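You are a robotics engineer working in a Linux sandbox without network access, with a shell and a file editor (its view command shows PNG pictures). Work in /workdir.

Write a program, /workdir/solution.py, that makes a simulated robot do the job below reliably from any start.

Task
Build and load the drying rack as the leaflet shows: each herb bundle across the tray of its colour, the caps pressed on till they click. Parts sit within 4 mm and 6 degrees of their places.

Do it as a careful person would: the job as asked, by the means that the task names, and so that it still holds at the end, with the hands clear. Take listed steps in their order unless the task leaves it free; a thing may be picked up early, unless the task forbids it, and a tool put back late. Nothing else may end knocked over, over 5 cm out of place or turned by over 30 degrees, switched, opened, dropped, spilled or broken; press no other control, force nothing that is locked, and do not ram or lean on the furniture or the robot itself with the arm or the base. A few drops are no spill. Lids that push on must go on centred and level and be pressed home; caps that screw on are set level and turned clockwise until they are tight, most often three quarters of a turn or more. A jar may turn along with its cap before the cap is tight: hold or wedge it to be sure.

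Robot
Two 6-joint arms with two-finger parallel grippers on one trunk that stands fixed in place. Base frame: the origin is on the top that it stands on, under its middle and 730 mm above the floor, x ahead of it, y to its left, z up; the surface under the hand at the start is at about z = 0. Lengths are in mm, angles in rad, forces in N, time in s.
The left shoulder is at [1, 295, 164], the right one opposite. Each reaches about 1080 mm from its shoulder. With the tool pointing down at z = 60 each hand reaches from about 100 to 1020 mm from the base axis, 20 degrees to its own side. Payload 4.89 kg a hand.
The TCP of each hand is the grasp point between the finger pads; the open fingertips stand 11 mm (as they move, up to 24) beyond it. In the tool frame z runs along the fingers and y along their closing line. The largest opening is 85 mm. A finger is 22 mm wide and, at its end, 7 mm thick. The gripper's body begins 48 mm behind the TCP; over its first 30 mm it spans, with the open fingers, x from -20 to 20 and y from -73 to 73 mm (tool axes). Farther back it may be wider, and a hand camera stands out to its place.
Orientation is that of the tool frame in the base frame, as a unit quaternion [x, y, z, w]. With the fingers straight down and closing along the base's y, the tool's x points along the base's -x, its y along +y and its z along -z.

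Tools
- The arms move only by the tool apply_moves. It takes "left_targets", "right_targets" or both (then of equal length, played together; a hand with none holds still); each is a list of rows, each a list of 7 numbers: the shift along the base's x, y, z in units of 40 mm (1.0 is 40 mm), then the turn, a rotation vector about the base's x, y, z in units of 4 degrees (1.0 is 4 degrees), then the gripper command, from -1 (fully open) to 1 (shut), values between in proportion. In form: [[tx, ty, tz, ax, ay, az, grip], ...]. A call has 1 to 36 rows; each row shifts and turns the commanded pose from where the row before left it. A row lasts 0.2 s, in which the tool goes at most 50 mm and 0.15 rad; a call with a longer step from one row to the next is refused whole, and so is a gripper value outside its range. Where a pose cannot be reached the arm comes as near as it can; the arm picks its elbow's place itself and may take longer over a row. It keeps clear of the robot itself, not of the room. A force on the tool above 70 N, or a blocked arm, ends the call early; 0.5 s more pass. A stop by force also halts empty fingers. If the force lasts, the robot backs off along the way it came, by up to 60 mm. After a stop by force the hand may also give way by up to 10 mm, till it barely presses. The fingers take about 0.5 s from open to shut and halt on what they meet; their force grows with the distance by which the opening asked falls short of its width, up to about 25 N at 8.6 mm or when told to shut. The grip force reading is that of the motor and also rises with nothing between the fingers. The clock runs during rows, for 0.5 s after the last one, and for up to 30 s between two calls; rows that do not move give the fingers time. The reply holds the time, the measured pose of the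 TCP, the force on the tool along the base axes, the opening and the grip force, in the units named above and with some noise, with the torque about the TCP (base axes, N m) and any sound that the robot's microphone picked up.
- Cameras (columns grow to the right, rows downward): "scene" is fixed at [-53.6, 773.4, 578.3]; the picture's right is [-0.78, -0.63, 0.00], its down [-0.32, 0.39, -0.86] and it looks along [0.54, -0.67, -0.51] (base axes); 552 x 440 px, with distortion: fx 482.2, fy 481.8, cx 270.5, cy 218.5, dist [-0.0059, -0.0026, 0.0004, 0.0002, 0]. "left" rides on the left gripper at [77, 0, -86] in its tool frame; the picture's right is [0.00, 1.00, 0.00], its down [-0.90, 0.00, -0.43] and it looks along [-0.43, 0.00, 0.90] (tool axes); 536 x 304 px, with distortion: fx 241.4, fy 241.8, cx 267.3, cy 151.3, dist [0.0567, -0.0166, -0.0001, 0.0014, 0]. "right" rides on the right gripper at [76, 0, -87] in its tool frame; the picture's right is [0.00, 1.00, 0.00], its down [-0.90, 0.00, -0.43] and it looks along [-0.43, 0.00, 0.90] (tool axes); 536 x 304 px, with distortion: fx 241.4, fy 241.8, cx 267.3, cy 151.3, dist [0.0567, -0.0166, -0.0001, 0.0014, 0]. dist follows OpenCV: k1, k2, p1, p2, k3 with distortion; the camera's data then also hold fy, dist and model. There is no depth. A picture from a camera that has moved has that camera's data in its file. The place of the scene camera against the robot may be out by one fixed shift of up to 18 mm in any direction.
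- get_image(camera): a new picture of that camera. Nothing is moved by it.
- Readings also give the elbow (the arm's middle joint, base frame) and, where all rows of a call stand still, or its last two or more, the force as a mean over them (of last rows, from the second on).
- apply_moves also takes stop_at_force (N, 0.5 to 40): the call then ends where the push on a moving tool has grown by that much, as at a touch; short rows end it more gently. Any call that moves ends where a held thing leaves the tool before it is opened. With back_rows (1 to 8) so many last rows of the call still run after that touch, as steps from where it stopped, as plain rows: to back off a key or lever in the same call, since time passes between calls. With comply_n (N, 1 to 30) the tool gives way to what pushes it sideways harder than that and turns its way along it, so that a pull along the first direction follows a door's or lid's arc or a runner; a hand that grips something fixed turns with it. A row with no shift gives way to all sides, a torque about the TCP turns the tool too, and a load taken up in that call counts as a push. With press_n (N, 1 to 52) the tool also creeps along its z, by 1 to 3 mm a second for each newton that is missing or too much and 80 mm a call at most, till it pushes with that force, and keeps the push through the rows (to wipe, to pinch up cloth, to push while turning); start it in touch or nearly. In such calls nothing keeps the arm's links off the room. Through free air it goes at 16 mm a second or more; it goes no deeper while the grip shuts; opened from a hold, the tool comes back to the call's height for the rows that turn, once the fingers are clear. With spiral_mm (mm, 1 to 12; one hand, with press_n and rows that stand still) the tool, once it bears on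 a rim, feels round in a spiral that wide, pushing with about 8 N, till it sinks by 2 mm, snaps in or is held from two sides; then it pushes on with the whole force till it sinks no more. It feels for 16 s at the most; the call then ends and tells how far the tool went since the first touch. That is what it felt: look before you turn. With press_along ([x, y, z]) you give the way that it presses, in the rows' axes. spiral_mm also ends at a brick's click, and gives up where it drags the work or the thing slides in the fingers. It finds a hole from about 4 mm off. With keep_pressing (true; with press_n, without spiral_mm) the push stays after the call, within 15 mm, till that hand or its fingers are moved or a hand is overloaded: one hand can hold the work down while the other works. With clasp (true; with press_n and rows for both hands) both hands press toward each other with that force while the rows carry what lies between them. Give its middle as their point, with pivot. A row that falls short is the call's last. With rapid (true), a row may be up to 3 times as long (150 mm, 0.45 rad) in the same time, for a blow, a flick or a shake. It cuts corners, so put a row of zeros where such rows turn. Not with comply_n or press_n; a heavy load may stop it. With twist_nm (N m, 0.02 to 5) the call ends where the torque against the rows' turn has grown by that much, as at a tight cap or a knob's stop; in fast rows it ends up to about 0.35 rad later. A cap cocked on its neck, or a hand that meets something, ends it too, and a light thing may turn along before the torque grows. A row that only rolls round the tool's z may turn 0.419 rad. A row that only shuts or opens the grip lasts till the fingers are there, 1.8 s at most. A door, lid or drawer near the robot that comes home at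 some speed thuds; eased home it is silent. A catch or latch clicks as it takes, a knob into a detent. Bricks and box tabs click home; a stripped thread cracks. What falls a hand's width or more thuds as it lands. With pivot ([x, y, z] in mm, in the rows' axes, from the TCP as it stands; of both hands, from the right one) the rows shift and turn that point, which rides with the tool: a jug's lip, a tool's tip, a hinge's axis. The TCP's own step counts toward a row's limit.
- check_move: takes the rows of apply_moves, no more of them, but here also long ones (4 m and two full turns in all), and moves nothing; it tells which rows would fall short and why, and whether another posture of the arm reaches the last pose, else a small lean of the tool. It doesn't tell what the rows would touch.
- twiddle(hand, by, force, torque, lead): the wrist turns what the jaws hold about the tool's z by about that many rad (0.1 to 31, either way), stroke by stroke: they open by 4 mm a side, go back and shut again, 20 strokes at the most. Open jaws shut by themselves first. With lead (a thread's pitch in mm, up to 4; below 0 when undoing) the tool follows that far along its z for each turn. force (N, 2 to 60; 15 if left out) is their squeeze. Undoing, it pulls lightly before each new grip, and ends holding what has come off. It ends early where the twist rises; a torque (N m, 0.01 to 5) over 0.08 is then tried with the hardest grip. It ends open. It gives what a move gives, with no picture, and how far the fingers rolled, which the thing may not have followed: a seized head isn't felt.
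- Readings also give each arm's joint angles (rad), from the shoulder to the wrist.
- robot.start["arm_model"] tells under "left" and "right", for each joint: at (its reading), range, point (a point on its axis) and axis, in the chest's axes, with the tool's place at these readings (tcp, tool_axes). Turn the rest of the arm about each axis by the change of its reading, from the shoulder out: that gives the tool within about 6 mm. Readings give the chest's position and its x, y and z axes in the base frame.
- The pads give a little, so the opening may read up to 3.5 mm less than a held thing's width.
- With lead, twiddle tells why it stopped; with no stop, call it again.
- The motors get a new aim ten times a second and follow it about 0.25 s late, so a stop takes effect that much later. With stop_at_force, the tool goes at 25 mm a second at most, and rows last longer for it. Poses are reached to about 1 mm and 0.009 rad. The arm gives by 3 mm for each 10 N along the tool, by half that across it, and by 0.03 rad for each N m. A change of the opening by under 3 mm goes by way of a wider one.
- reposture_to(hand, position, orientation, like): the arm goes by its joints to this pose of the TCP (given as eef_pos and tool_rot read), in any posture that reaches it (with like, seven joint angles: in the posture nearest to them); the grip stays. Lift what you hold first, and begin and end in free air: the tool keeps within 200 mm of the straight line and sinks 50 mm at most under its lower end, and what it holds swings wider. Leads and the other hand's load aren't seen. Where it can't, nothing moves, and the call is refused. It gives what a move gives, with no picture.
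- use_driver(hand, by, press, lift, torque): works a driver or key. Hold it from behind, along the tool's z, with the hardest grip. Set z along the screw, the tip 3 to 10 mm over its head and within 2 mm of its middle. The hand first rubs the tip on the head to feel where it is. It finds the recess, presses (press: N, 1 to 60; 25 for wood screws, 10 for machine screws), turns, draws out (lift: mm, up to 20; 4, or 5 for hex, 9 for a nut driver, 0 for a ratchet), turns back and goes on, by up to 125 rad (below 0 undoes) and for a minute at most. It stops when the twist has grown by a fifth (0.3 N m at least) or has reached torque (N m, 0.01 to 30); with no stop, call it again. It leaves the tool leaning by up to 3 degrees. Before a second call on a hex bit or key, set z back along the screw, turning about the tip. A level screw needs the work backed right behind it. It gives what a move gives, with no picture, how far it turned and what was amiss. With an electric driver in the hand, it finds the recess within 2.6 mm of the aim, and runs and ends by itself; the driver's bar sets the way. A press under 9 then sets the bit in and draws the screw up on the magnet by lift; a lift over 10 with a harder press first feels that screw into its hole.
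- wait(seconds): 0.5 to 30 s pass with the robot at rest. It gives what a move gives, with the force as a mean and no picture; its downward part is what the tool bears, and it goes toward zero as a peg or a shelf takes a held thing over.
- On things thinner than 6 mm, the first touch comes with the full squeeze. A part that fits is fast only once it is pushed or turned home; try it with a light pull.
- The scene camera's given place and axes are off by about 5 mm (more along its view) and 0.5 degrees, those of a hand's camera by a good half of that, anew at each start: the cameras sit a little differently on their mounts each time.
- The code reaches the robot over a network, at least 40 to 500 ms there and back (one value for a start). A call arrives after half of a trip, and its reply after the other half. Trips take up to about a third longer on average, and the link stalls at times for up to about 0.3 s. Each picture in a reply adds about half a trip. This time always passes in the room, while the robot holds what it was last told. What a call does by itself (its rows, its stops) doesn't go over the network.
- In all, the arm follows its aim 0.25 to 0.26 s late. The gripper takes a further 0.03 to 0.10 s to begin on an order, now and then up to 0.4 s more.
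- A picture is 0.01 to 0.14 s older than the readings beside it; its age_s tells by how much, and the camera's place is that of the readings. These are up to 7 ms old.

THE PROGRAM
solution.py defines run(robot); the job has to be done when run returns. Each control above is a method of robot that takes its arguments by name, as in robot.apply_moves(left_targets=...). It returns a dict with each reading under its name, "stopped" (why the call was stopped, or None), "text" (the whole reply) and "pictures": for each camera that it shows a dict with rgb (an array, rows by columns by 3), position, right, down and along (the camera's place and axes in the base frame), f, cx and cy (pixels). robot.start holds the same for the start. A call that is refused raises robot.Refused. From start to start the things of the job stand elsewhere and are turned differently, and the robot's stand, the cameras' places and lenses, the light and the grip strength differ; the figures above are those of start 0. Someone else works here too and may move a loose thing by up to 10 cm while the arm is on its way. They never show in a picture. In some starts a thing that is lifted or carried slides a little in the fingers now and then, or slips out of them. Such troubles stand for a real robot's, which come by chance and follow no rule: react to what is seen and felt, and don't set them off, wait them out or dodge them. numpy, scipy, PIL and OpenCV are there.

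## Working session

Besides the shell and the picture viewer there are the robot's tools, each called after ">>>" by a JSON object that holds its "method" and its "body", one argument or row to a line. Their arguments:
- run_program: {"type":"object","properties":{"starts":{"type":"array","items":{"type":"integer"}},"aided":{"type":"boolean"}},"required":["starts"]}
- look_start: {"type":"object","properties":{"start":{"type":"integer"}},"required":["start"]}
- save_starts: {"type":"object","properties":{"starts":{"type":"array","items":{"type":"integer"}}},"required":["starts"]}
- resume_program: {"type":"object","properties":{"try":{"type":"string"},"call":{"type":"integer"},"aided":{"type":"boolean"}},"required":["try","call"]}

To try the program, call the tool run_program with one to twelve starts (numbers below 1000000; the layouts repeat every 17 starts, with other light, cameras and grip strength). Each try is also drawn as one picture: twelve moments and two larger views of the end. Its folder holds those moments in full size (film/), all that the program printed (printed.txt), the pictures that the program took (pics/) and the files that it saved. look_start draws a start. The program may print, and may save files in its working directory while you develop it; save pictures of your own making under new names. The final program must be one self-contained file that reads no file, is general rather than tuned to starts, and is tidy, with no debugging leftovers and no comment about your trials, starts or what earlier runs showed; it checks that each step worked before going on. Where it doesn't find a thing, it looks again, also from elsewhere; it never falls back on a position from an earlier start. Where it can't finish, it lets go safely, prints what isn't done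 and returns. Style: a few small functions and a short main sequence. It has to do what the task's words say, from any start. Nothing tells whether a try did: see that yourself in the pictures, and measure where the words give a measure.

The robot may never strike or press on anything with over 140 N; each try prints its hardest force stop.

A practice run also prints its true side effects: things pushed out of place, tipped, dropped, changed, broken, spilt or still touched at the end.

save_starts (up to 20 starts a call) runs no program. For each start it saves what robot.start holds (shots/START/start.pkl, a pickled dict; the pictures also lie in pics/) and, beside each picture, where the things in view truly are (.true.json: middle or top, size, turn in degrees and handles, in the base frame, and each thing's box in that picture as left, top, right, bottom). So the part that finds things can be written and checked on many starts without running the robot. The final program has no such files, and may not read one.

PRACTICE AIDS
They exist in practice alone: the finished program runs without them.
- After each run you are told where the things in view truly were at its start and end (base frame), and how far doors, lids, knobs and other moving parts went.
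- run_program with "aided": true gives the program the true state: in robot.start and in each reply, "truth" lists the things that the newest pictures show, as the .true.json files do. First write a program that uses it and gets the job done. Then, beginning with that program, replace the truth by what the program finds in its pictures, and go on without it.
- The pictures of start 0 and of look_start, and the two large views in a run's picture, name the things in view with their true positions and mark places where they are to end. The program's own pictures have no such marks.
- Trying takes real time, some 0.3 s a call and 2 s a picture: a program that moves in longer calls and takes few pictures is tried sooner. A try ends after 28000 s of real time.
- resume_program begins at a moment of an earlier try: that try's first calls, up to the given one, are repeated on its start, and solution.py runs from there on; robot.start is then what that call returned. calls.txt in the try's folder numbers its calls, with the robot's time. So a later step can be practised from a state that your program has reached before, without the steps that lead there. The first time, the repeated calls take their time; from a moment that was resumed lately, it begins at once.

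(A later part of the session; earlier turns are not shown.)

```bash
cd /workdir/dev; ls -la; cat build.sh; cat hook.py hook2.py
```

```text
total 160
drwxr-xr-x 2 agent agent  4096 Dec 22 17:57 .
drwxr-xr-x 8 agent agent  4096 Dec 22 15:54 ..
-rw-r--r-- 1 agent agent  2801 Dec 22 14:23 base0.py
-rwxr-xr-x 1 agent agent   127 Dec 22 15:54 build.sh
-rw-r--r-- 1 agent agent   142 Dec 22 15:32 det.sh
-rw-r--r-- 1 agent agent  1236 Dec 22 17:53 drawdet.py
-rw-r--r-- 1 agent agent  1486 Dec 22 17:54 dumps.py
-rw-r--r-- 1 agent agent  3654 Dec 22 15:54 exp1.py
-rw-r--r-- 1 agent agent  2137 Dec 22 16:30 exp2.py
-rw-r--r-- 1 agent agent  1544 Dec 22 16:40 exp3.py
-rw-r--r-- 1 agent agent  4038 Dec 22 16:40 hook.py
-rw-r--r-- 1 agent agent  2559 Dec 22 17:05 hook2.py
-rw-r--r-- 1 agent agent  1785 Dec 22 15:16 lay.py
-rw-r--r-- 1 agent agent  3326 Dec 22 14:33 meas.py
-rw-r--r-- 1 agent agent  2580 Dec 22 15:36 off.py
-rw-r--r-- 1 agent agent  2771 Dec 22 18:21 offplan.py
-rw-r--r-- 1 agent agent  4924 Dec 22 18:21 p1_geom.py
-rw-r--r-- 1 agent agent  9495 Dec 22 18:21 p2_parts.py
-rw-r--r-- 1 agent agent 15037 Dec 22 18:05 p3_vision.py
-rw-r--r-- 1 agent agent  2793 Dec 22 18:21 p4_body.py
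-rw-r--r-- 1 agent agent  7892 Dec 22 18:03 p5_move.py
-rw-r--r-- 1 agent agent  8599 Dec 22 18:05 p6_scene.py
-rw-r--r-- 1 agent agent  7984 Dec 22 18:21 p7_hand.py
-rw-r--r-- 1 agent agent  9032 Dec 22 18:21 p8_job.py
-rw-r--r-- 1 agent agent   193 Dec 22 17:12 plan.sh
-rw-r--r-- 1 agent agent  1905 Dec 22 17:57 t_bal.py
-rw-r--r-- 1 agent agent  1200 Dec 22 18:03 t_detect.py
-rw-r--r-- 1 agent agent  1399 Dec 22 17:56 t_fit.py
#!/bin/bash
cd /workdir/dev
cat p[1-9]_*.py "$@" > ../solution.py
python3 -m py_compile ../solution.py && wc -l ../solution.py

# ======== development hook
import pickle, time, traceback
np.set_printoptions(precision=1, suppress=True, linewidth=200)
LOG = open('log.txt', 'w')
STATE = {'truth': None, 'calls': 0, 'n': 0, 'clock': 0}
def log(*a):
    print(f"[{STATE['calls']} {STATE['clock']:.0f}s]", *a, file=LOG, flush=True)
def vals(pose):
    return np.r_[pose[:3, 3], Rotation.from_matrix(pose[:3, :3]).as_euler('ZYX', degrees=True)].round(1)
class Spy:
    def __init__(s, robot): s.robot, s.start, s.Refused = robot, robot.start, robot.Refused
    def __getattr__(s, name):
        def call(**kw):
            r = getattr(s.robot, name)(**kw); STATE['calls'] += 1; STATE['clock'] = r.get('clock', STATE['clock'])
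            if r.get('truth'): STATE['truth'] = r['truth']
            STATE['reply'] = r
            extra = [l for l in r['text'].split('\n') if not l.startswith(('left_', 'right_', 'clock', 'chest', 'left joints', 'right joints'))]
            if name == 'apply_moves' and (extra or r['stopped']): (lambda t: t and log('   reply:', t[:300]))(' | '.join(l for l in extra if 'by as much as was asked' not in l))
            if name == 'check_move' and 'fall short' in r['text']: log('   check:', r['text'][:200])
            return r
        return call
def truth_of(thing):
    names = {'foot': 'rack foot', 'cap': 'dowel cap', 'sign': 'drying sign'}
    n = names.get(thing.kind.name, thing.kind.name.replace(' tray', ' drying tray'))
    mid = apply(thing.pose, [thing.kind.extent.mean(1) * (1, 'tray' not in n, 1)])[0]
    c = [u for u in STATE['truth'] or [] if u['name'] == n]
    if not c: return ''
    u = min(c, key=lambda u: norm(mid - u['centre']))
    per = 360 if 'tray' in n else 180
    return f"err {mid - u['centre']} yaw {(heading(thing.pose) - u['yaw'] + per / 2) % per - per / 2:.1f} truetilt {u['tilt']}"
def overlay(p, things, f=2, others=()):
    im = cv2.resize(p.rgb[..., ::-1], None, fx=f, fy=f, interpolation=cv2.INTER_CUBIC); S = Solids([*things, *others])
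    for t in things:
        if t.kind is CORNER: continue
        m, s = edge_points(t, p, S)
        for a, b in zip(p.project(apply(t.pose, m - s * .2)), p.project(apply(t.pose, m + s * .2))):
            if abs(a).max() < 1000 and abs(b).max() < 1000:
                cv2.line(im, tuple((((a + .5) * f - .5) * 16).astype(int)), tuple((((b + .5) * f - .5) * 16).astype(int)), (255, 255, 0), 1, cv2.LINE_AA, 4)
    return im
def dump(name, scene, p, things=None):
    STATE['n'] += 1; name = f"d{STATE['n']:03d}_{name}"
    cv2.imwrite(name + '.jpg', overlay(p, things or scene.besides(), others=scene.besides()), [1, 88])
    pickle.dump(dict(rgb=p.rgb, given=p.given, focus=p.focus, centre=p.centre, dist=p.dist, robot=p.robot > 0, tool=p.tool, mount=p.arm.mount, side=p.arm.side,
        things=[(t.kind.name, t.pose, t.built) for t in scene.things], truth=STATE['truth']), open(name + '.pkl', 'wb'))
    return name
def save_state(scene, name):
    import base64, zlib
    d = dict(things=[(t.kind.name, t.pose, t.built) for t in scene.things], mounts=[a.mount for a in scene.arms], openings=[a.opening for a in scene.arms], aims=[a.aim for a in scene.arms],
             loads=[(scene.things.index(a.load), a.grasp) if a.load else None for a in scene.arms], calls=STATE['calls'])
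    open(f"state_{name}.txt", 'w').write(repr(base64.b64encode(zlib.compress(pickle.dumps(d)))))
    log('STATE', name)
def load_state(scene, text):
    import base64, zlib
    d = pickle.loads(zlib.decompress(base64.b64decode(text)))
    kinds = {k.name: k for k in [CAMERA_POLE, CORNER, LEAFLET, FOOT, RAIL, HOLDER, CAP, LADDER, SIGN, *TRAYS.values(), *BUNDLES.values()]}
    scene.things = [Thing(kinds[n], p, b) for n, p, b in d['things']]
    scene.corner = scene.things[1]; scene.foot = next(t for t in scene.things if t.kind is FOOT)
    for a, m, o, aim, l in zip(scene.arms, d['mounts'], d['openings'], d['aims'], d['loads']):
        a.mount, a.opening, a.aim = m, o, aim
        if l: a.load, a.grasp = scene.things[l[0]], l[1]
    STATE['calls'] = d['calls']
SC = {}
def wrap(owner, name, after=None, before=None):
    get = (lambda: globals()[name]) if owner is None else (lambda: getattr(owner, name))
    inner = get()
    def outer(*a, **k):
        pre = before(*a, **k) if before else None
        r = inner(*a, **k)
        if after: after(r, pre, *a, **k)
        return r
    if owner is None: globals()[name] = outer
    else: setattr(owner, name, outer)
def _find(r, pre, scene, thing, pictures, region=None):
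    if len(pictures) == 1 or not r or STATE['calls'] > 60:
        sc = ''
        if thing.pose is not None and len(thing.kind.marks): sc = np.round(Evidence(pictures, scene.besides(thing)).score(thing.kind, thing.pose[None]), 2).ravel().tolist()
        if len(pictures) == 1 or region or not r:
            log('  find', thing.kind.name, 'OK' if r else 'NO', sc, round(STATE.get('agree', 0), 2), '' if thing.pose is None else f'{vals(thing.pose)[:4]} {truth_of(thing)}', dump('find', scene, pictures[0]) if len(pictures) == 1 else '')
wrap(Scene, 'find', _find)
wrap(None, 'fit', lambda r, *a, **k: STATE.update(agree=r))
wrap(Scene, 'measure_rack', lambda r, pre, scene, p: log('  rack', round(r, 2), vals(inv(pre) @ scene.foot.pose)[[0, 1, 3]], truth_of(scene.foot)), lambda scene, p: scene.foot.pose)
wrap(None, 'measure_load', lambda r, pre, scene, arm, p: log('  load', round(r, 2), vals(inv(pre) @ arm.load.pose), truth_of(arm.load), 'w', arm.width, dump('load', scene, p)), lambda scene, arm, p: arm.load.pose)
wrap(None, 'grasp', lambda r, pre, scene, t, plan: log('  grasp', t.kind.name, plan.arm.side, vals(plan.hold.pose)[:5], 'w', plan.arm.width))
def _touch(r, pre, arm, pose, force):
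    if arm.load: log('  touch', force, r, vals(inv(SC['s'].foot.pose) @ arm.load.pose), arm.force, arm.width)
wrap(Arm, 'touch', _touch)
wrap(Scene, '__init__', lambda r, pre, scene, robot: SC.update(s=scene))
def _survey(r, pre, scene):
    log('survey', [vals(a.mount) for a in scene.arms], vals(scene.foot.pose), truth_of(scene.foot))
wrap(Scene, 'survey', _survey)
def _step(scene, step, *a):
    name = '_'.join([step.__name__] + [x if isinstance(x, str) else x.name.replace(' ', '') for x in a if not isinstance(x, np.ndarray)])
    save_state(scene, f"{STATE['calls']}_{name}")
wrap(None, 'persist', None, _step)
_print = print
def print(*a, **k):
    if 'file' not in k: log('PRINT', *a)
    _print(*a, **k)
_run = run
def run(robot):
    t0 = time.time()
    try: _run(Spy(robot))
    except Exception: log(traceback.format_exc()); _print('CRASH')
    log('real time', time.time() - t0)
```

```bash
cd /workdir/dev; cat p1_geom.py p2_parts.py
```

```text
"""Builds and loads the herb drying rack with two arms, guided by the hand cameras.

Lengths are in mm, angles in degrees unless noted; a pose is a 4 x 4 matrix.
"""
import re
from copy import copy
from dataclasses import dataclass, field
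from functools import cache
from heapq import heapify, heappop, heappush
from itertools import combinations, islice, product

import cv2
import numpy as np
from numpy.linalg import inv, norm
from scipy.optimize import least_squares
from scipy.spatial.distance import cdist
from scipy.spatial.transform import Rotation

RANDOM = np.random.default_rng(0)


class Failed(Exception):
    """A step did not work out."""


# ---------------------------------------------------------------- geometry

def frame(x=0, y=0, z=0, yaw=0, pitch=0, roll=0):
    """One pose, or a stack of poses if arrays are given."""
    values = np.stack(np.broadcast_arrays(x, y, z, yaw, pitch, roll), -1)
    return rigid(values[..., :3], Rotation.from_euler("ZYX", values[..., 3:], degrees=True))


def rigid(position, rotation):
    pose = np.zeros(np.shape(position)[:-1] + (4, 4))
    pose[..., :3, :3], pose[..., :3, 3], pose[..., 3, 3] = rotation.as_matrix(), position, 1
    return pose


def apply(pose, points):
    return np.asarray(points) @ np.swapaxes(pose[..., :3, :3], -1, -2) + pose[..., None, :3, 3]


def raised(pose, height):
    return frame(z=height) @ pose


def heading(pose):
    return np.degrees(np.arctan2(pose[1, 0], pose[0, 0]))


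def difference(start, end):
    """The shift and the rotation vector that lead from one pose to another."""
    turn = Rotation.from_matrix(end[:3, :3] @ start[:3, :3].T)
    return end[:3, 3] - start[:3, 3], turn.as_rotvec(degrees=True)


def apart(start, end):
    return tuple(norm(part) for part in difference(start, end))


def unit(vector):
    return vector / norm(vector, axis=-1, keepdims=True)


def lattice(xs, ys, zs, step):
    """Points that fill a box; each extent is a pair or a single value."""
    axes = [np.linspace(np.min(a), np.max(a), int(np.ceil(np.ptp(a) / step)) + 1) for a in (xs, ys, zs)]
    return np.stack(np.meshgrid(*axes), -1).reshape(-1, 3)


class Block:
    """A box, or a rod along z, with its edges and the normals of the two faces at each edge."""

    def __init__(self, xs, ys, zs, pose=np.eye(4), rod=False):
        extent = np.array([xs, ys, zs], float)
        self.pose, half = pose @ frame(*extent.mean(1)), np.ptp(extent, axis=1) / 2
        self.half = half * ((.7, .7, 1) if rod else 1)
        self.points = apply(self.pose, lattice(*np.c_[-half, half], step=60))
        angles = np.radians(np.arange(0, 360, 22.5) if rod else np.arange(45, 360, 90))
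        ring = np.c_[np.cos(angles), np.sin(angles), 0 * angles] * half * (1 if rod else np.sqrt(2))
        after, up = np.roll(ring, -1, 0), 0 * ring + (0, 0, 1)
        out, top = unit(ring + after), up * half
        ends = np.hstack([(ring + top, after + top), (ring - top, after - top), (after - top, after + top)])
        faces = np.hstack([(out, up), (out, -up), (out, np.roll(out, -1, 0))])
        self.edges = np.vstack([apply(self.pose, ends), faces @ self.pose[:3, :3].T]).swapaxes(0, 1)

    def moved(self, pose):
        block = copy(self)
        block.pose, block.points, block.edges = pose @ self.pose, apply(pose, self.points), moved_edges(self.edges, pose)
        return block


def moved_edges(edges, pose):
    return edges @ pose[:3, :3].T + np.outer((1, 1, 0, 0), pose[:3, 3])


def rod(x, y, radius, zs, pose=np.eye(4)):
    return Block((x - radius, x + radius), (y - radius, y + radius), zs, pose, rod=True)


def mouth(hole):
    """The rim of a hole, as edges that count from every side."""
    rim = hole.edges[:len(hole.edges) // 3].copy()
    rim[:, 2] = -rim[:, 3]
    return rim


class Solids:
    """The blocks of several things, for distances and lines of sight."""

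    def __init__(self, things):
        blocks = [(thing.pose @ block.pose, block.half) for thing in things for block in thing.kind.blocks]
        self.inverse = np.float32(inv([pose for pose, _ in blocks])[:, :3]).reshape(-1, 4)
        self.half = np.float32([half for _, half in blocks])[..., None]

    def local(self, points):
        """Points in the frame of each block: blocks by axes by points."""
        return (self.inverse[:, :3] @ np.float32(points).T + self.inverse[:, 3:]).reshape(len(self.half), 3, -1)

    def distance(self, points):
        out = abs(self.local(points)) - self.half
        return (norm(np.maximum(out, 0), axis=1) + np.minimum(out.max(1), 0)).min(0)

    def hide(self, eye, points):
        start = self.local([eye])
        way = self.local(points) - start + 1e-9
        near, far = (.3 - self.half - start) / way, (self.half - .3 - start) / way
        enter, leave = np.minimum(near, far).max(1), np.maximum(near, far).min(1)
        return ((enter < leave) & (enter > 0) & (enter < 1)).any(0)


# ---------------------------------------------------------------- the parts

# Mean and spread of brightness, redness and blueness against the table top (see Picture.relative_tones).
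PALETTE = {
    "table": ((-.05, 0, -.02), (.28, .028, .1)), "shade": ((-.9, .03, -.18), (.45, .045, .16)),
    "pale": ((.1, 0, .19), (.32, .025, .08)), "white": ((.2, .01, .45), (.4, .03, .11)),
    "brown": ((-.85, .2, 0), (.4, .055, .14)), "hole": ((-2.7, .4, 0), (.6, .35, .35)),
    "black": ((-1.4, .04, .34), (.38, .07, .15)),
    "green": ((-.4, -1.05, -.4), (.45, .25, .35)), "yellow": ((0, -.33, -.5), (.45, .16, .4)),
    "red": ((-1.2, 1.1, .55), (.55, .4, .25)), "purple": ((-.9, .58, 1.1), (.5, .22, .28))}
COLOURS = list(PALETTE)
HERBS = {"green": "mint", "yellow": "chamomile", "red": "rose", "purple": "lavender"}
LEDGES = (41, 83, 125, 167)
DOWN = frame(pitch=180)
FINGERTIP = 23.5


@dataclass(eq=False)
class Kind:
    """A part's shape, standing on its origin, with how it looks and how it is held."""
    name: str
    blocks: list
    marks: list = field(default_factory=list)
    lines: list = field(default_factory=list)
    holds: list = field(default_factory=list)
    rough_holds: list = field(default_factory=list)
    turns: tuple = (0, 180)
    loose: bool = True
    tint: list = ()

    def __post_init__(self):
        corners = np.vstack([block.points for block in self.blocks])
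        self.extent = np.c_[corners.min(0), corners.max(0)]
        self.hull = lattice(*self.extent, step=max(20, np.ptp(corners) / 12))
        self.edges = np.vstack([block.edges for block in self.blocks] + self.lines)
        self.marks = np.vstack(self.marks or [np.empty((0, 5))])
        self.solids = Solids([Thing(self, np.eye(4))])

    @cache
    def marks_shown(self, eye):
        """Which marks count from a viewpoint: the part may neither hide one nor lie behind one off it."""
        beyond = np.where(self.marks[:, 4:] < 0, 3, .96)
        return ~self.solids.hide(eye, eye + beyond * (self.marks[:, :3] - eye))


@dataclass(eq=False)
class Thing:
    kind: Kind
    pose: np.ndarray = None
    built: bool = False

    def distance(self, points):
        return self.kind.solids.distance(apply(inv(self.pose), points))


@dataclass(eq=False)
class Hold:
    """The tool's pose on a part, the part's width there and the opening to come with."""
    pose: np.ndarray
    width: float
    opening: float
    cost: float


def marks(colour, weight, *points):
    """Points that show a colour, or that do not show it if the weight is negative."""
    points = np.vstack(points)
    return np.c_[points, np.tile((COLOURS.index(colour), weight / len(points)), (len(points), 1))]


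def tint(*colours):
    return sorted({COLOURS.index(colour) for colour in colours})


def fence(xs, ys, z, step):
    points = lattice(xs, ys, z, step)
    return points[np.isin(points[:, 0], xs) | np.isin(points[:, 1], ys)]


def ring(x, y, zs, step):
    """Points round a rectangle of these half sizes, at several heights."""
    return np.vstack([fence((-x, x), (-y, y), z, step) for z in zs])


def circle(radius, z, step=30):
    return np.array([(radius * np.cos(a), radius * np.sin(a), z) for a in np.radians(range(0, 360, step))])


def holds(tips, width, opening, yaws=(0, 180), tilts=(0,), rolls=(0,)):
    """Holds with the fingertips no lower than a point, tilting about the closing line and rolling across it."""
    return [Hold(frame(*tips[:2], tips[2] + 11 * abs(np.sin(np.radians(tilt))) + abs(roll) * opening / 100, yaw, -tilt, roll)
                 @ frame(z=FINGERTIP) @ DOWN, width, opening, abs(tilt) / 5 + 2 * abs(roll))
            for yaw, tilt, roll in product(yaws, tilts, rolls)]


def tray_kind(colour):
    body = [Block((-76, 76), (-38, -30), (0, 24)), rod(0, 12, 8, (38, 58), frame(roll=90)),
            Block((-64, 64), (-30, 58), (0, 3)), Block((-64, 64), (52, 58), (0, 16)),
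            Block((-64, -58), (-30, 58), (0, 16)), Block((58, 64), (-30, 58), (0, 16))]
    looks = [marks(colour, .55, lattice((-73, 73), -34, 23, 12)), marks(colour, .25, lattice((-4, 4), (-55, -43), 16, 6)),
             marks(colour, -.75, lattice((-56, 56), -25, 22, 16), [(x, -44, 2) for x in (-65, -45, -20, 20, 45, 65)],
                   [(x, -34, z) for x in (-88, -80, 80, 88) for z in (2, 22)], [(x, -50, 12) for x in (-14, 14)]),
             marks("white", .2, fence((-52, 52), (-22, 46), 4, 18)),
             marks("white", -.25, fence((-69, 69), (-34, 63), 14, 20))]
    leans = (0, -15, 15, -30, 30, -42, 42)
    walls = (holds((0, 55, 6), 6, 22, tilts=leans) + holds((61, 6, 6), 6, 22, (90, -90), leans)
             + holds((-61, 6, 6), 6, 22, (90, -90), leans))
    return Kind(colour + " tray", body, looks, holds=holds((0, -50, 2), 16, 34, (90,), (18, 22, 26, 30)), rough_holds=walls,
                turns=(0,), tint=tint(colour, "green" if colour == "yellow" else colour))


def bundle_kind(colour):
    looks = [marks(colour, 1, lattice((-44, 44), (-9, 9), 13, 8)), marks(colour, -1, ring(53, 19, [9], 9), ring(60, 25, [9], 17))]
    return Kind(HERBS[colour] + " bundle", [Block((-49, 49), (-15, 15), (0, 17))], looks,
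                holds=holds((0, 0, 3), 32, 46, tilts=(0, -15, 15, -30, 30, -45, 45)),
                rough_holds=holds((0, 0, 1), 32, 44, tilts=(0, -15, 15, -30, 30), rolls=(-13, 13)),
                tint=tint(colour, "green", colour if colour == "green" else "yellow"))


FOOT = Kind("foot", [Block((-95, 95), (-58, 58), (0, 32))],
            [marks("brown", .6, ring(91, 54, [32], 20), lattice((-45, 45), (-25, 25), 32, 30)),
             marks("hole", .4, *(lattice(x, (-40, 40), 32, 12) for x in (-73, -69, 69, 73))),
             marks("brown", -1, ring(99, 62, (0, 32), 22), ring(109, 72, [16], 30))],
            [mouth(Block((x - 5.4, x + 5.4), (-45.5, 45.5), (6, 32))) for x in (-71, 71)],
            [hold for x in (-85.7, 85.7) for hold in holds((x, 0, 27), 18.5, 21.5, (90, -90))], turns=(0,))
LADDER = Kind("ladder side",
              [Block((-5, 5), (-45, 45), zs) for zs in ((0, 26), (192, 207))]
              + [Block((-5, 5), ys, (0, 207)) for ys in ((-45, -29), (29, 45))]
              + [Block((-13, 13), (-45, 45), (z - 5, z)) for z in LEDGES]
              + [rod(0, y, radius, zs) for y in (-34, 34) for radius, zs in ((4, (207, 225)), (2.7, (225, 229)))],
              holds=holds((0, 0, 183), 10, 26, (90, -90)))
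RAIL = Kind("top rail", [Block((-88, 88), (-10, 10), (0, 12))],
            [marks("brown", 1, ring(85, 6, [11], 12)), marks("brown", -1, ring(92, 14, [6], 14), ring(99, 20, [6], 25))],
            [mouth(rod(x, 0, 4.5, (0, 12))) for x in (-71, 0, 71)],
            holds((0, 0, 2.5), 20, 34, tilts=(0, -15, 15, -30, 30)),
            [hold for x in (-40, 0, 40) for hold in holds((x, 0, 1.5), 20, 30, tilts=(0, -25, 25), rolls=(-10, 0, 10))])
CAP = Kind("cap", [rod(0, 0, 9, (0, 15)), rod(0, 0, 6.5, (15, 18))],
           [marks("black", 1, circle(5, 17), circle(5, 3)), marks("black", -1, circle(14, 9), circle(20, 9))],
           holds=holds((0, 0, 4), 18, 32, range(0, 360, 15), (0, -12, 12, -25, 25, -40, 40)), turns=tuple(range(0, 360, 30)))
SIGN = Kind("sign", [rod(0, 0, 4, (0, 14)), rod(0, 0, 8, (14, 28)), Block((-33, 33), (-4, 4), (28, 66))],
            holds=holds((0, 0, 44), 8, 24), turns=(0,))
HOLDER = Kind("holder", [Block((-58, 58), (-55, 55), (0, 32)), Block((-20, 20), (55, 118), (0, 32))],
              [marks("brown", .7, ring(54, 51, (6, 30), 14), lattice((-40, 40), 0, 32, 10)),
               marks("brown", .3, fence((-16, 16), (62, 114), 30, 11)),
               marks("brown", -1, ring(64, 61, (0, 32), 16), fence((-26, 26), (64, 124), 16, 12))],
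              turns=(0,), loose=False)
SLOPE = frame(pitch=-58)
LEAFLET = Kind("leaflet", [Block((0, 314), (-210, 210), (-4, 0), SLOPE), Block((3, 193), (-210, 210), (0, 4))]
               + [Block((z / 1.6, 193), (-210, 210), (0, z)) for z in (50, 100, 150, 200)],
               [marks("white", 1, apply(SLOPE, fence((5, 105), (-205, 205), 0, 15))),
                marks("white", -1, lattice(-6, (-210, 210), 0, 20), *(lattice((0, 30), y, 0, 3) for y in (-216, 216)))],
               turns=(0,), loose=False)
CORNER = Kind("corner of the room", [Block((0, 100), (-100, 1400), (0, 900)), Block((-900, 0), (-100, 0), (0, 900))],
              [marks("pale", 1, lattice(6, (10, 300), 0, 20), lattice((-400, -10), -6, 0, 25)),
               marks("pale", -1, lattice(-6, (10, 300), 0, 20), lattice((-400, -10), 6, 0, 25))], turns=(0,), loose=False)
CAMERA_POLE = Kind("pole", [Block((-18, 18), (-18, 18), (0, 1200)), Block((-42, 42), (-42, 42), (0, 110)),
                            Block((-120, 70), (-32, 32), (100, 170))], loose=False)
TRAYS = {colour: tray_kind(colour) for colour in HERBS}
BUNDLES = {colour: bundle_kind(colour) for colour in HERBS}

# Where the parts stand in the holder, and where they belong on the foot.
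LADDERS_STORED = [frame(0, y, 6, 90) for y in (-32, 32)]
SIGN_STORED = frame(0, 98, 21)
SEATS = {LADDER: [frame(x, 0, 6) for x in (-71, 71)], RAIL: [frame(0, y, 213) for y in (34, -34)],
         CAP: [frame(x, y, 225) for y in (34, -34) for x in (-71, 71)], SIGN: [frame(0, 34, 211)]}
DEPTHS = {LADDER: 26, RAIL: 22, CAP: 10, SIGN: 14}
TRAY_SEATS = {colour: frame(0, -17, 6 + ledge) for colour, ledge in zip(HERBS, LEDGES)}
BUNDLE_SEAT = frame(0, 11, 3)
HOLDER.solids = Solids([Thing(LADDER, pose) for pose in LADDERS_STORED] + [Thing(SIGN, SIGN_STORED), Thing(HOLDER, np.eye(4))])
```

```bash
cd /workdir/dev; cat p3_vision.py p4_body.py
```

```text
# ---------------------------------------------------------------- seeing

BALL = unit(np.array([corner for corner in product((-1., 0, 1), repeat=3) if any(corner)]))


class Picture:
    """A picture of a hand camera, with each pixel's share in the colours of the palette."""

    def __init__(self, data, arm, robot_balls):
        self.arm, self.rgb, self.tool, self.roots = arm, data["rgb"], arm.pose, np.sqrt(np.float32(data["rgb"]))
        self.given = rigid(data["position"], Rotation.from_matrix(np.c_[data["right"], data["down"], data["along"]]))
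        self.focus = np.array([data["f"], data.get("fy", data["f"])])
        self.centre, self.dist = np.array([data["cx"], data["cy"]]), np.array(data.get("dist", [0] * 5), float)
        self.robot = np.full(self.rgb.shape[:2], -np.inf, np.float32)
        for ball in robot_balls[norm(robot_balls[:, :3] - self.given[:3, 3], axis=1) > 45]:
            self.paint(self.robot, ball[:3] + BALL * ball[3] * 1.1, np.inf)
        self.robot[:, [0, -1]] = self.robot[[0, -1]] = np.inf
        tones = np.clip(self.relative_tones(), np.float32((-3.5, -1.4, -1.1)), np.float32((.5, 1.6, 1.4)))
        likeness = np.dstack([np.exp(-.5 * (((tones - mean) / spread) ** 2).sum(2)) / np.prod(spread) ** .5
                              for mean, spread in np.float32(list(PALETTE.values()))])
        self.shares = likeness / (likeness.sum(2, keepdims=True) + 1e-4)
        for colour, included in (("brown", "hole"), ("pale", "white")):
            self.shares[..., COLOURS.index(colour)] += self.shares[..., COLOURS.index(included)]

    @property
    def pose(self):
        return self.given @ self.arm.mount

    def relative_tones(self):
        """Brightness, redness and blueness against the table nearby, whose light varies across the picture."""
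        red, green, blue = cv2.split(np.log(self.rgb.astype(np.float32) + 4))
        tones = np.dstack([green, red - green + .5 * (blue - green), blue - green])
        small, free = cv2.blur(tones, (4, 4))[2::4, 2::4], self.robot[2::4, 2::4] < 0
        wood = free & (abs(small[..., 1] + .04) < .1) & (small[..., 2] < -.35)
        table = usual = np.median(small[wood] if wood.any() else small[free], 0)
        for blur in (40, 20, 12, 9, 8, 8):
            weight = np.dstack([np.exp(-.5 * (((small - table) / np.float32((.22, .05, .11))) ** 2).sum(2)) * free] * 3)
            table = ((cv2.GaussianBlur(weight * small, (0, 0), blur) + .02 * table)
                     / (cv2.GaussianBlur(weight, (0, 0), blur) + .02))
            table = usual + np.clip(table - usual, np.float32((-.7, -.05, -.35)), np.float32((.4, .05, .12)))
        return tones - cv2.resize(table, tones.shape[1::-1])

    def project(self, points):
        """Pixels of points; those behind the camera land far outside the picture."""
        x, y, z = np.moveaxis((points - self.pose[:3, 3]) @ self.pose[:3, :3], -1, 0)
        x, y = x / np.maximum(z, 1), y / np.maximum(z, 1)
        k1, k2, p1, p2, k3 = self.dist
        r = np.minimum(x * x + y * y, 2)
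        scale = 1 + r * (k1 + r * (k2 + r * k3)) + 2 * np.clip(p1 * y + p2 * x, -.01, .01)
        return np.stack([x * scale + p2 * r, y * scale + p1 * r], -1) * self.focus + self.centre

    def rays(self, pixels):
        """Directions of pixels in the camera's own frame."""
        plain = np.float64((pixels - self.centre) / self.focus)
        flat = cv2.undistortPoints(plain[:, None], np.eye(3), self.dist)[:, 0]
        return unit(np.c_[flat, np.ones(len(flat))])

    def index(self, pixels):
        height, width = self.robot.shape
        return np.clip(pixels[..., 1] + .5, 0, height - 1).astype(int), np.clip(pixels[..., 0] + .5, 0, width - 1).astype(int)

    def change_across(self, grid, tint):
        """How fast the colour changes along bunches of lines; given a tint, only where that begins or ends."""
        def change(image):
            profiles = np.mean([cv2.remap(image, lines, None, cv2.INTER_CUBIC) for lines in grid], 0)
            return norm(np.atleast_3d(profiles[:, 6:] - profiles[:, :-6]), axis=2)

        if not tint:
            return change(self.roots)
        mask = cv2.morphologyEx(self.shares[..., tint].sum(2), cv2.MORPH_CLOSE, np.ones((5, 5)))
        return change(self.roots) * change(cv2.GaussianBlur(mask, (0, 0), 1.5)) * 3

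    def paint(self, canvas, points, value):
        ahead = points[(points - self.pose[:3, 3]) @ self.pose[:3, 2] > 8]
        if len(ahead) > 2:
            cv2.fillConvexPoly(canvas, cv2.convexHull(self.project(ahead).round().astype(np.int32)), float(value))

    def cover(self, things):
        """For each pixel, the top of the highest known thing that it shows."""
        canvas = np.full_like(self.robot, -np.inf)
        shapes = [apply(thing.pose, block.points) for thing in things if thing.kind is not CORNER for block in thing.kind.blocks]
        for points in sorted(shapes, key=lambda points: points[:, 2].max()):
            self.paint(canvas, points, points[:, 2].max())
        return np.maximum(canvas, self.robot)


def calibrate(pictures):
    """How a camera really sits on its mount, from spots that several of its pictures share."""
    sift, matcher = cv2.SIFT_create(contrastThreshold=.012), cv2.BFMatcher()
    spots = []
    for picture in pictures:
        keys, codes = sift.detectAndCompute(cv2.cvtColor(picture.rgb, cv2.COLOR_RGB2GRAY), np.uint8(picture.robot < 0))
        pixels = np.array([key.pt for key in keys]) - .25
        spots.append((picture.given, picture.rays(pixels), codes, picture.shares[picture.index(pixels)][:, 0] > .5))
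    pairs = [(a[0], b[0], a[1][best.queryIdx], b[1][best.trainIdx], a[3][best.queryIdx])
             for a, b in combinations(spots, 2) if apart(a[0], b[0])[0] > 50
             for best, second in matcher.knnMatch(a[2], b[2], 2) if best.distance < .75 * second.distance]
    pose_a, pose_b, ray_a, ray_b, on_table = map(np.array, zip(*pairs))

    def misses(values):
        """By how many pixels the two rays of each pair miss each other, and the table."""
        a, b = pose_a @ frame(*values), pose_b @ frame(*values)
        u, v = np.einsum("nij,nj->ni", a[:, :3, :3], ray_a), np.einsum("nij,nj->ni", b[:, :3, :3], ray_b)
        base, normal = (b - a)[:, :3, 3], np.cross(u, v)
        sine = norm(normal, axis=1)
        reach = (np.cross(base, v) * normal).sum(1) / sine ** 2
        scale = pictures[0].focus[0] / np.clip(reach, 100, 600)
        return np.r_[(normal * base).sum(1) / sine * scale, (a[:, 2, 3] + reach * u[:, 2]) * sine * scale]

    values = np.zeros(6)
    for limit, scale in ((9, 1.5), (2.5, .5), (1.2, .3)):
        close = (abs(misses(values)) < limit).reshape(2, -1)
        used = np.r_[close[0], close.all(0) & on_table]
        values = least_squares(lambda v: np.r_[misses(v)[used], v / (12, 12, 12, 1, 1, 1)], values,
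                               loss="cauchy", f_scale=scale).x
    return frame(*values)


class Evidence:
    """What some pictures show of the colours at points that other things do not hide."""

    def __init__(self, pictures, others):
        self.views = [(picture, picture.cover(others)) for picture in pictures]
        self.others = others

    def at(self, points, colours, shown=lambda picture: True):
        votes = seen = 0
        for picture, cover in self.views:
            rows, columns = picture.index(picture.project(points))
            free = (cover[rows, columns] < points[..., 2] - 1) & shown(picture)
            votes, seen = votes + free * picture.shares[rows, columns, colours], seen + free
        return votes / np.maximum(seen, 1), seen > 0

    def score(self, kind, poses):
        """1 for a full match and 0 for none; and the share of the part that is in view."""
        def shown(picture):
            eyes = apply(inv(poses), [picture.pose[:3, 3]])[:, 0]
            cells, which = np.unique((eyes / 50).round() * 50, axis=0, return_inverse=True)
            return np.array([kind.marks_shown(tuple(eye)) for eye in cells])[which]

        votes, seen = self.at(apply(poses, kind.marks[:, :3]), kind.marks[:, 3].astype(int), shown)
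        on, off = np.maximum(kind.marks[:, 4], 0), np.maximum(-kind.marks[:, 4], 0)
        return votes @ on / np.maximum(seen @ on, .7) - (votes @ off + .02) / (seen @ off + .04), seen @ on

    def climb(self, kind, poses, spreads, turn=.7):
        """The best matches near some poses, best first."""
        for spread in spreads:
            best = poses[np.argsort(-self.score(kind, poses)[0])[:25]]
            x, y, yaw = RANDOM.normal(0, spread, (3, 500))
            poses = np.vstack([best, best[RANDOM.integers(len(best), size=500)] @ frame(x, y, 0, turn * yaw)])
        return poses[np.argsort(-self.score(kind, poses)[0])[0]]

    def search(self, kind, xs, ys):
        """The best match for a part on the table within a region."""
        own = kind.marks[(kind.marks[:, 3] == kind.marks[0, 3]) & (kind.marks[:, 4] > 0)]
        points = lattice(xs, ys, own[:, 2].mean(), 4)
        seeds = points[self.at(points, int(own[0, 3]))[0] > .5]
        for other in self.others:
            seeds = seeds[other.distance(seeds) > 5]
        if not len(seeds):
            return frame(*points[0, :2])
        x, y, _ = RANDOM.choice(seeds, 6000).T
        u, v = RANDOM.choice(own, 6000).T[:2]
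        poses = frame(x, y, 0, RANDOM.uniform(-180, 180, 6000)) @ frame(-u, -v)
        turn = min(.7, 70 / np.ptp(kind.marks[:, :2]))
        best = self.climb(kind, poses, (12, 7, 4, 2), turn)
        return self.climb(kind, best @ frame(yaw=(0, 90, 180, 270)), (2, 1), turn)


def balance(bundle, evidence):
    """Centres a bundle, whose outline is ragged, on the patch of its colours."""
    x, y = np.meshgrid(np.arange(-60., 61), np.arange(-24., 25))
    for _ in range(6):
        points = apply(bundle.pose, np.dstack([x, y, 0 * x + 9]))
        votes, seen = zip(*(evidence.at(points, colour) for colour in bundle.kind.tint))
        patch = cv2.moments(np.float32(np.where(seen[0], sum(votes) > .5, (abs(x) < 49) & (abs(y) < 16))))
        if patch["m00"]:
            turn = np.degrees(np.arctan2(2 * patch["mu11"], patch["mu20"] - patch["mu02"])) / 2
            bundle.pose = bundle.pose @ frame(patch["m10"] / patch["m00"] - 60, patch["m01"] / patch["m00"] - 24, 0, turn)


def edge_points(thing, picture, solids):
    """Short pieces of a thing's outline that a picture should show: middles and directions."""
    start, end, one, other = thing.kind.edges.swapaxes(0, 1)
    eye = apply(inv(thing.pose), [picture.pose[:3, 3]]) - start
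    outline = (eye * one).sum(1) * (eye * other).sum(1) < 0
    counts = np.ceil(norm(end - start, axis=1) / 12).astype(int) * outline
    steps = np.repeat((end - start) / np.maximum(counts, 1)[:, None], counts, 0)
    middles = np.repeat(start, counts, 0) + steps * (np.hstack([np.arange(n) for n in counts]) + .5)[:, None]
    shown = ~solids.hide(picture.pose[:3, 3], apply(thing.pose, middles))
    return middles[shown], steps[shown]


class Outline:
    """How sharply the colour changes across each piece of a thing's outline, within some pixels of it."""

    def __init__(self, thing, pictures, solids, reach):
        self.offsets, self.pieces, changes, lengths = np.arange(-reach - .25, reach + .3, .25), [], [], []
        across = np.arange(-reach - 1, reach + 1.1, .25)[:, None]
        for picture in pictures:
            middles, steps = edge_points(thing, picture, solids)
            along = picture.project(apply(thing.pose, middles + steps * np.linspace(-.4, .4, 7)[:, None, None]))
            normals = unit((along[-1] - along[0]) @ [[0, 1], [-1, 0]] + 1e-9)
            grid = np.float32(along[:, :, None] + normals[:, None] * across)
            free = (picture.robot[picture.index(grid)] < 0).all(0)
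            free = free[:, 6:] & free[:, :-6]
            used = free.mean(1) > (.5 if reach > 4 else .99)
            if used.any():
                changes.append(picture.change_across(grid[:, used], thing.kind.tint) * free[used])
                lengths.append(norm(steps[used], axis=1))
                self.pieces.append((picture, middles[used], normals[used], along[3, used]))
        change = np.vstack(changes or [self.offsets[None][:0]])
        self.peaks = change * ((change > np.roll(change, 1, 1)) & (change >= np.roll(change, -1, 1)))
        self.peaks[:, [0, -1]] = 0
        self.weights = np.sqrt(np.hstack([[], *lengths]) / 12)

    def shifts(self, pose):
        """By how many pixels each piece would be shifted at another pose."""
        return np.hstack([[], *(((picture.project(apply(pose, middles)) - pixels) * normals).sum(1)
                                for picture, middles, normals, pixels in self.pieces)])

    def support(self, shifts):
        """For each row of shifts, the share of the outline that would then lie on an edge."""
        nearness = np.exp(-.5 * np.subtract.outer(self.offsets, self.offsets) ** 2)
        strength = np.minimum(np.tanh(self.peaks / 3) @ nearness, 1)
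        columns = np.clip((shifts - self.offsets[0]) * 4 + .5, 0, len(self.offsets) - 1).astype(int)
        return strength[np.arange(len(strength)), columns] @ self.weights / max(self.weights.sum(), 8)

    def nearest(self):
        """The shift of the likeliest edge at each piece, and how far it can be trusted."""
        strength = self.peaks * np.exp(-(self.offsets / self.offsets[-2]) ** 2)
        return self.offsets[strength.argmax(1)], np.minimum(strength.max(1) / 2, 1) * self.weights


def fit(thing, pictures, others, freedom=(4, 4, 0, 4, 0, 0), pivot=np.eye(4), reach=12):
    """Moves a thing's outline onto its edges in the pictures; returns the share of edges that agree.

    freedom: how far it may plausibly shift and turn along the pivot's axes, in the order of frame().
    """
    start, values = thing.pose, np.zeros(6)

    def posed(values):
        return start @ pivot @ frame(*values * freedom) @ inv(pivot)

    for reach in (reach, 3, 2, 1.5):
        outline, base = Outline(thing, pictures, Solids([thing, *others]), reach), values
        slopes = np.array([outline.shifts(posed(base + step)) / .01 for step in np.eye(6) * .01])
        if reach > 4:
            tries = RANDOM.normal(size=(3000, 6)) * RANDOM.uniform(0, 2.5, (3000, 1))
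            for spread in (.5, .25, .12, .06):
                tries = tries[np.argsort(.015 * np.log1p((tries ** 2).sum(1)) - outline.support(tries @ slopes))[:60]]
                values, tries = tries[0], np.vstack([tries, np.repeat(tries, 12, 0) + RANDOM.normal(0, spread, (720, 6))])
        else:
            places, weights = outline.nearest()
            for _ in range(4):
                miss = (values - base) @ slopes - places
                weighted = slopes * weights ** 2 / (1 + (3 * miss / reach) ** 2)
                values = values - np.linalg.solve(weighted @ slopes.T + .5 * np.eye(6), weighted @ miss + .5 * values)
        thing.pose = posed(values)
    return outline.support(outline.shifts(thing.pose))
# ---------------------------------------------------------------- the robot's body

SHOULDER = np.array([60., 420, 164])
JOINT_RANGES = np.array([(-2.9, 2.9), (-1.6, 1.9), (.15, 2.8), (-1.1, 4.7), (.3, 2.85), (-2.98, 2.98)])
# The arm is covered by so many balls of such a radius on each stretch between two of its stations.
BALL_COUNTS, BALL_RADII = (3, 3, 10, 3, 9, 3, 3, 3), (76, 66, 62, 64, 50, 50, 50, 48)
BALL_PLACES = np.vstack([np.linspace(a, b, count) for a, b, count in zip(np.eye(9), np.eye(9)[1:], BALL_COUNTS)])


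def cross(a, b):
    return np.array([a[1] * b[2] - a[2] * b[1], a[2] * b[0] - a[0] * b[2], a[0] * b[1] - a[1] * b[0]])


@cache
def hand_balls(opening):
    tip, y = 24 - 13 * (opening / 85) ** 2, opening / 2
    finger = [(x, y + 7, tip - back, 7.5) for x in (-5, 5) for back in (7, 17, 27, 36)]
    finger += [(0, y + 17, tip - 46, 16), (0, 40 + y / 3, -48, 20), (0, 50, -70, 23), (0, 18, -70, 24)]
    rest = [(0, 0, -105, 42), (0, 0, -145, 44), (77, 0, -90, 28), (48, 0, -105, 24), (-42, 0, -95, 24)]
    return np.vstack([finger, np.multiply(finger, (1, -1, 1, 1)), rest])


def posture(sign, tool, opening):
    """How far (rad) an arm stays within its joints' ranges, and the balls that cover it from its base out."""
    mirror = np.array([1, sign, 1])
    x, z = tool[:3, 0] * mirror, tool[:3, 2] * mirror
    wrist = tool[:3, 3] * mirror - 242.1 * z
    way = wrist - SHOULDER
    pan = -np.arctan2(way[1], way[0]) - np.arcsin(min(134 / norm(way[:2]), 1))
    out, side = np.array([np.cos(pan), -np.sin(pan), 0]), np.array([np.sin(pan), np.cos(pan), 0])
    link = unit(cross(z, side))
    far, high = (way - 100 * link) @ out, (way - 100 * link)[2]
    bend = np.arccos(np.clip((far ** 2 + high ** 2 - 425 ** 2 - 392 ** 2) / (2 * 425 * 392), -1, 1))
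    lift = np.arctan2(far, high) - np.arctan2(392 * np.sin(bend), 425 + 392 * np.cos(bend))
    angles = np.array([pan, lift, bend, lift + bend - np.arctan2(-link[2], link @ out),
                       np.arccos(-z @ side), np.arctan2(x @ cross(z, link), -x @ link)])
    slack = min(*(angles - JOINT_RANGES[:, 0]), *(JOINT_RANGES[:, 1] - angles), norm(way[:2]) / 140 - 1)
    elbow = SHOULDER + 425 * (np.sin(lift) * out + (0, 0, np.cos(lift)))
    stations = [SHOULDER - (0, 0, 164), SHOULDER, SHOULDER - 138 * side, elbow - 138 * side, elbow - 8 * side,
                wrist - 100 * link + 130 * side, wrist - 110 * link, wrist + 12 * link, wrist + 70 * z]
    hand = hand_balls(round(opening))
    centres = np.vstack([BALL_PLACES @ stations * mirror, apply(tool, hand[:, :3])])
    return slack, np.column_stack([centres, np.hstack([np.repeat(BALL_RADII, BALL_COUNTS), hand[:, 3]])])


def gap(balls, others):
    return (cdist(balls[:, :3], others[:, :3]) - balls[:, 3:] - others[:, 3]).min()
```

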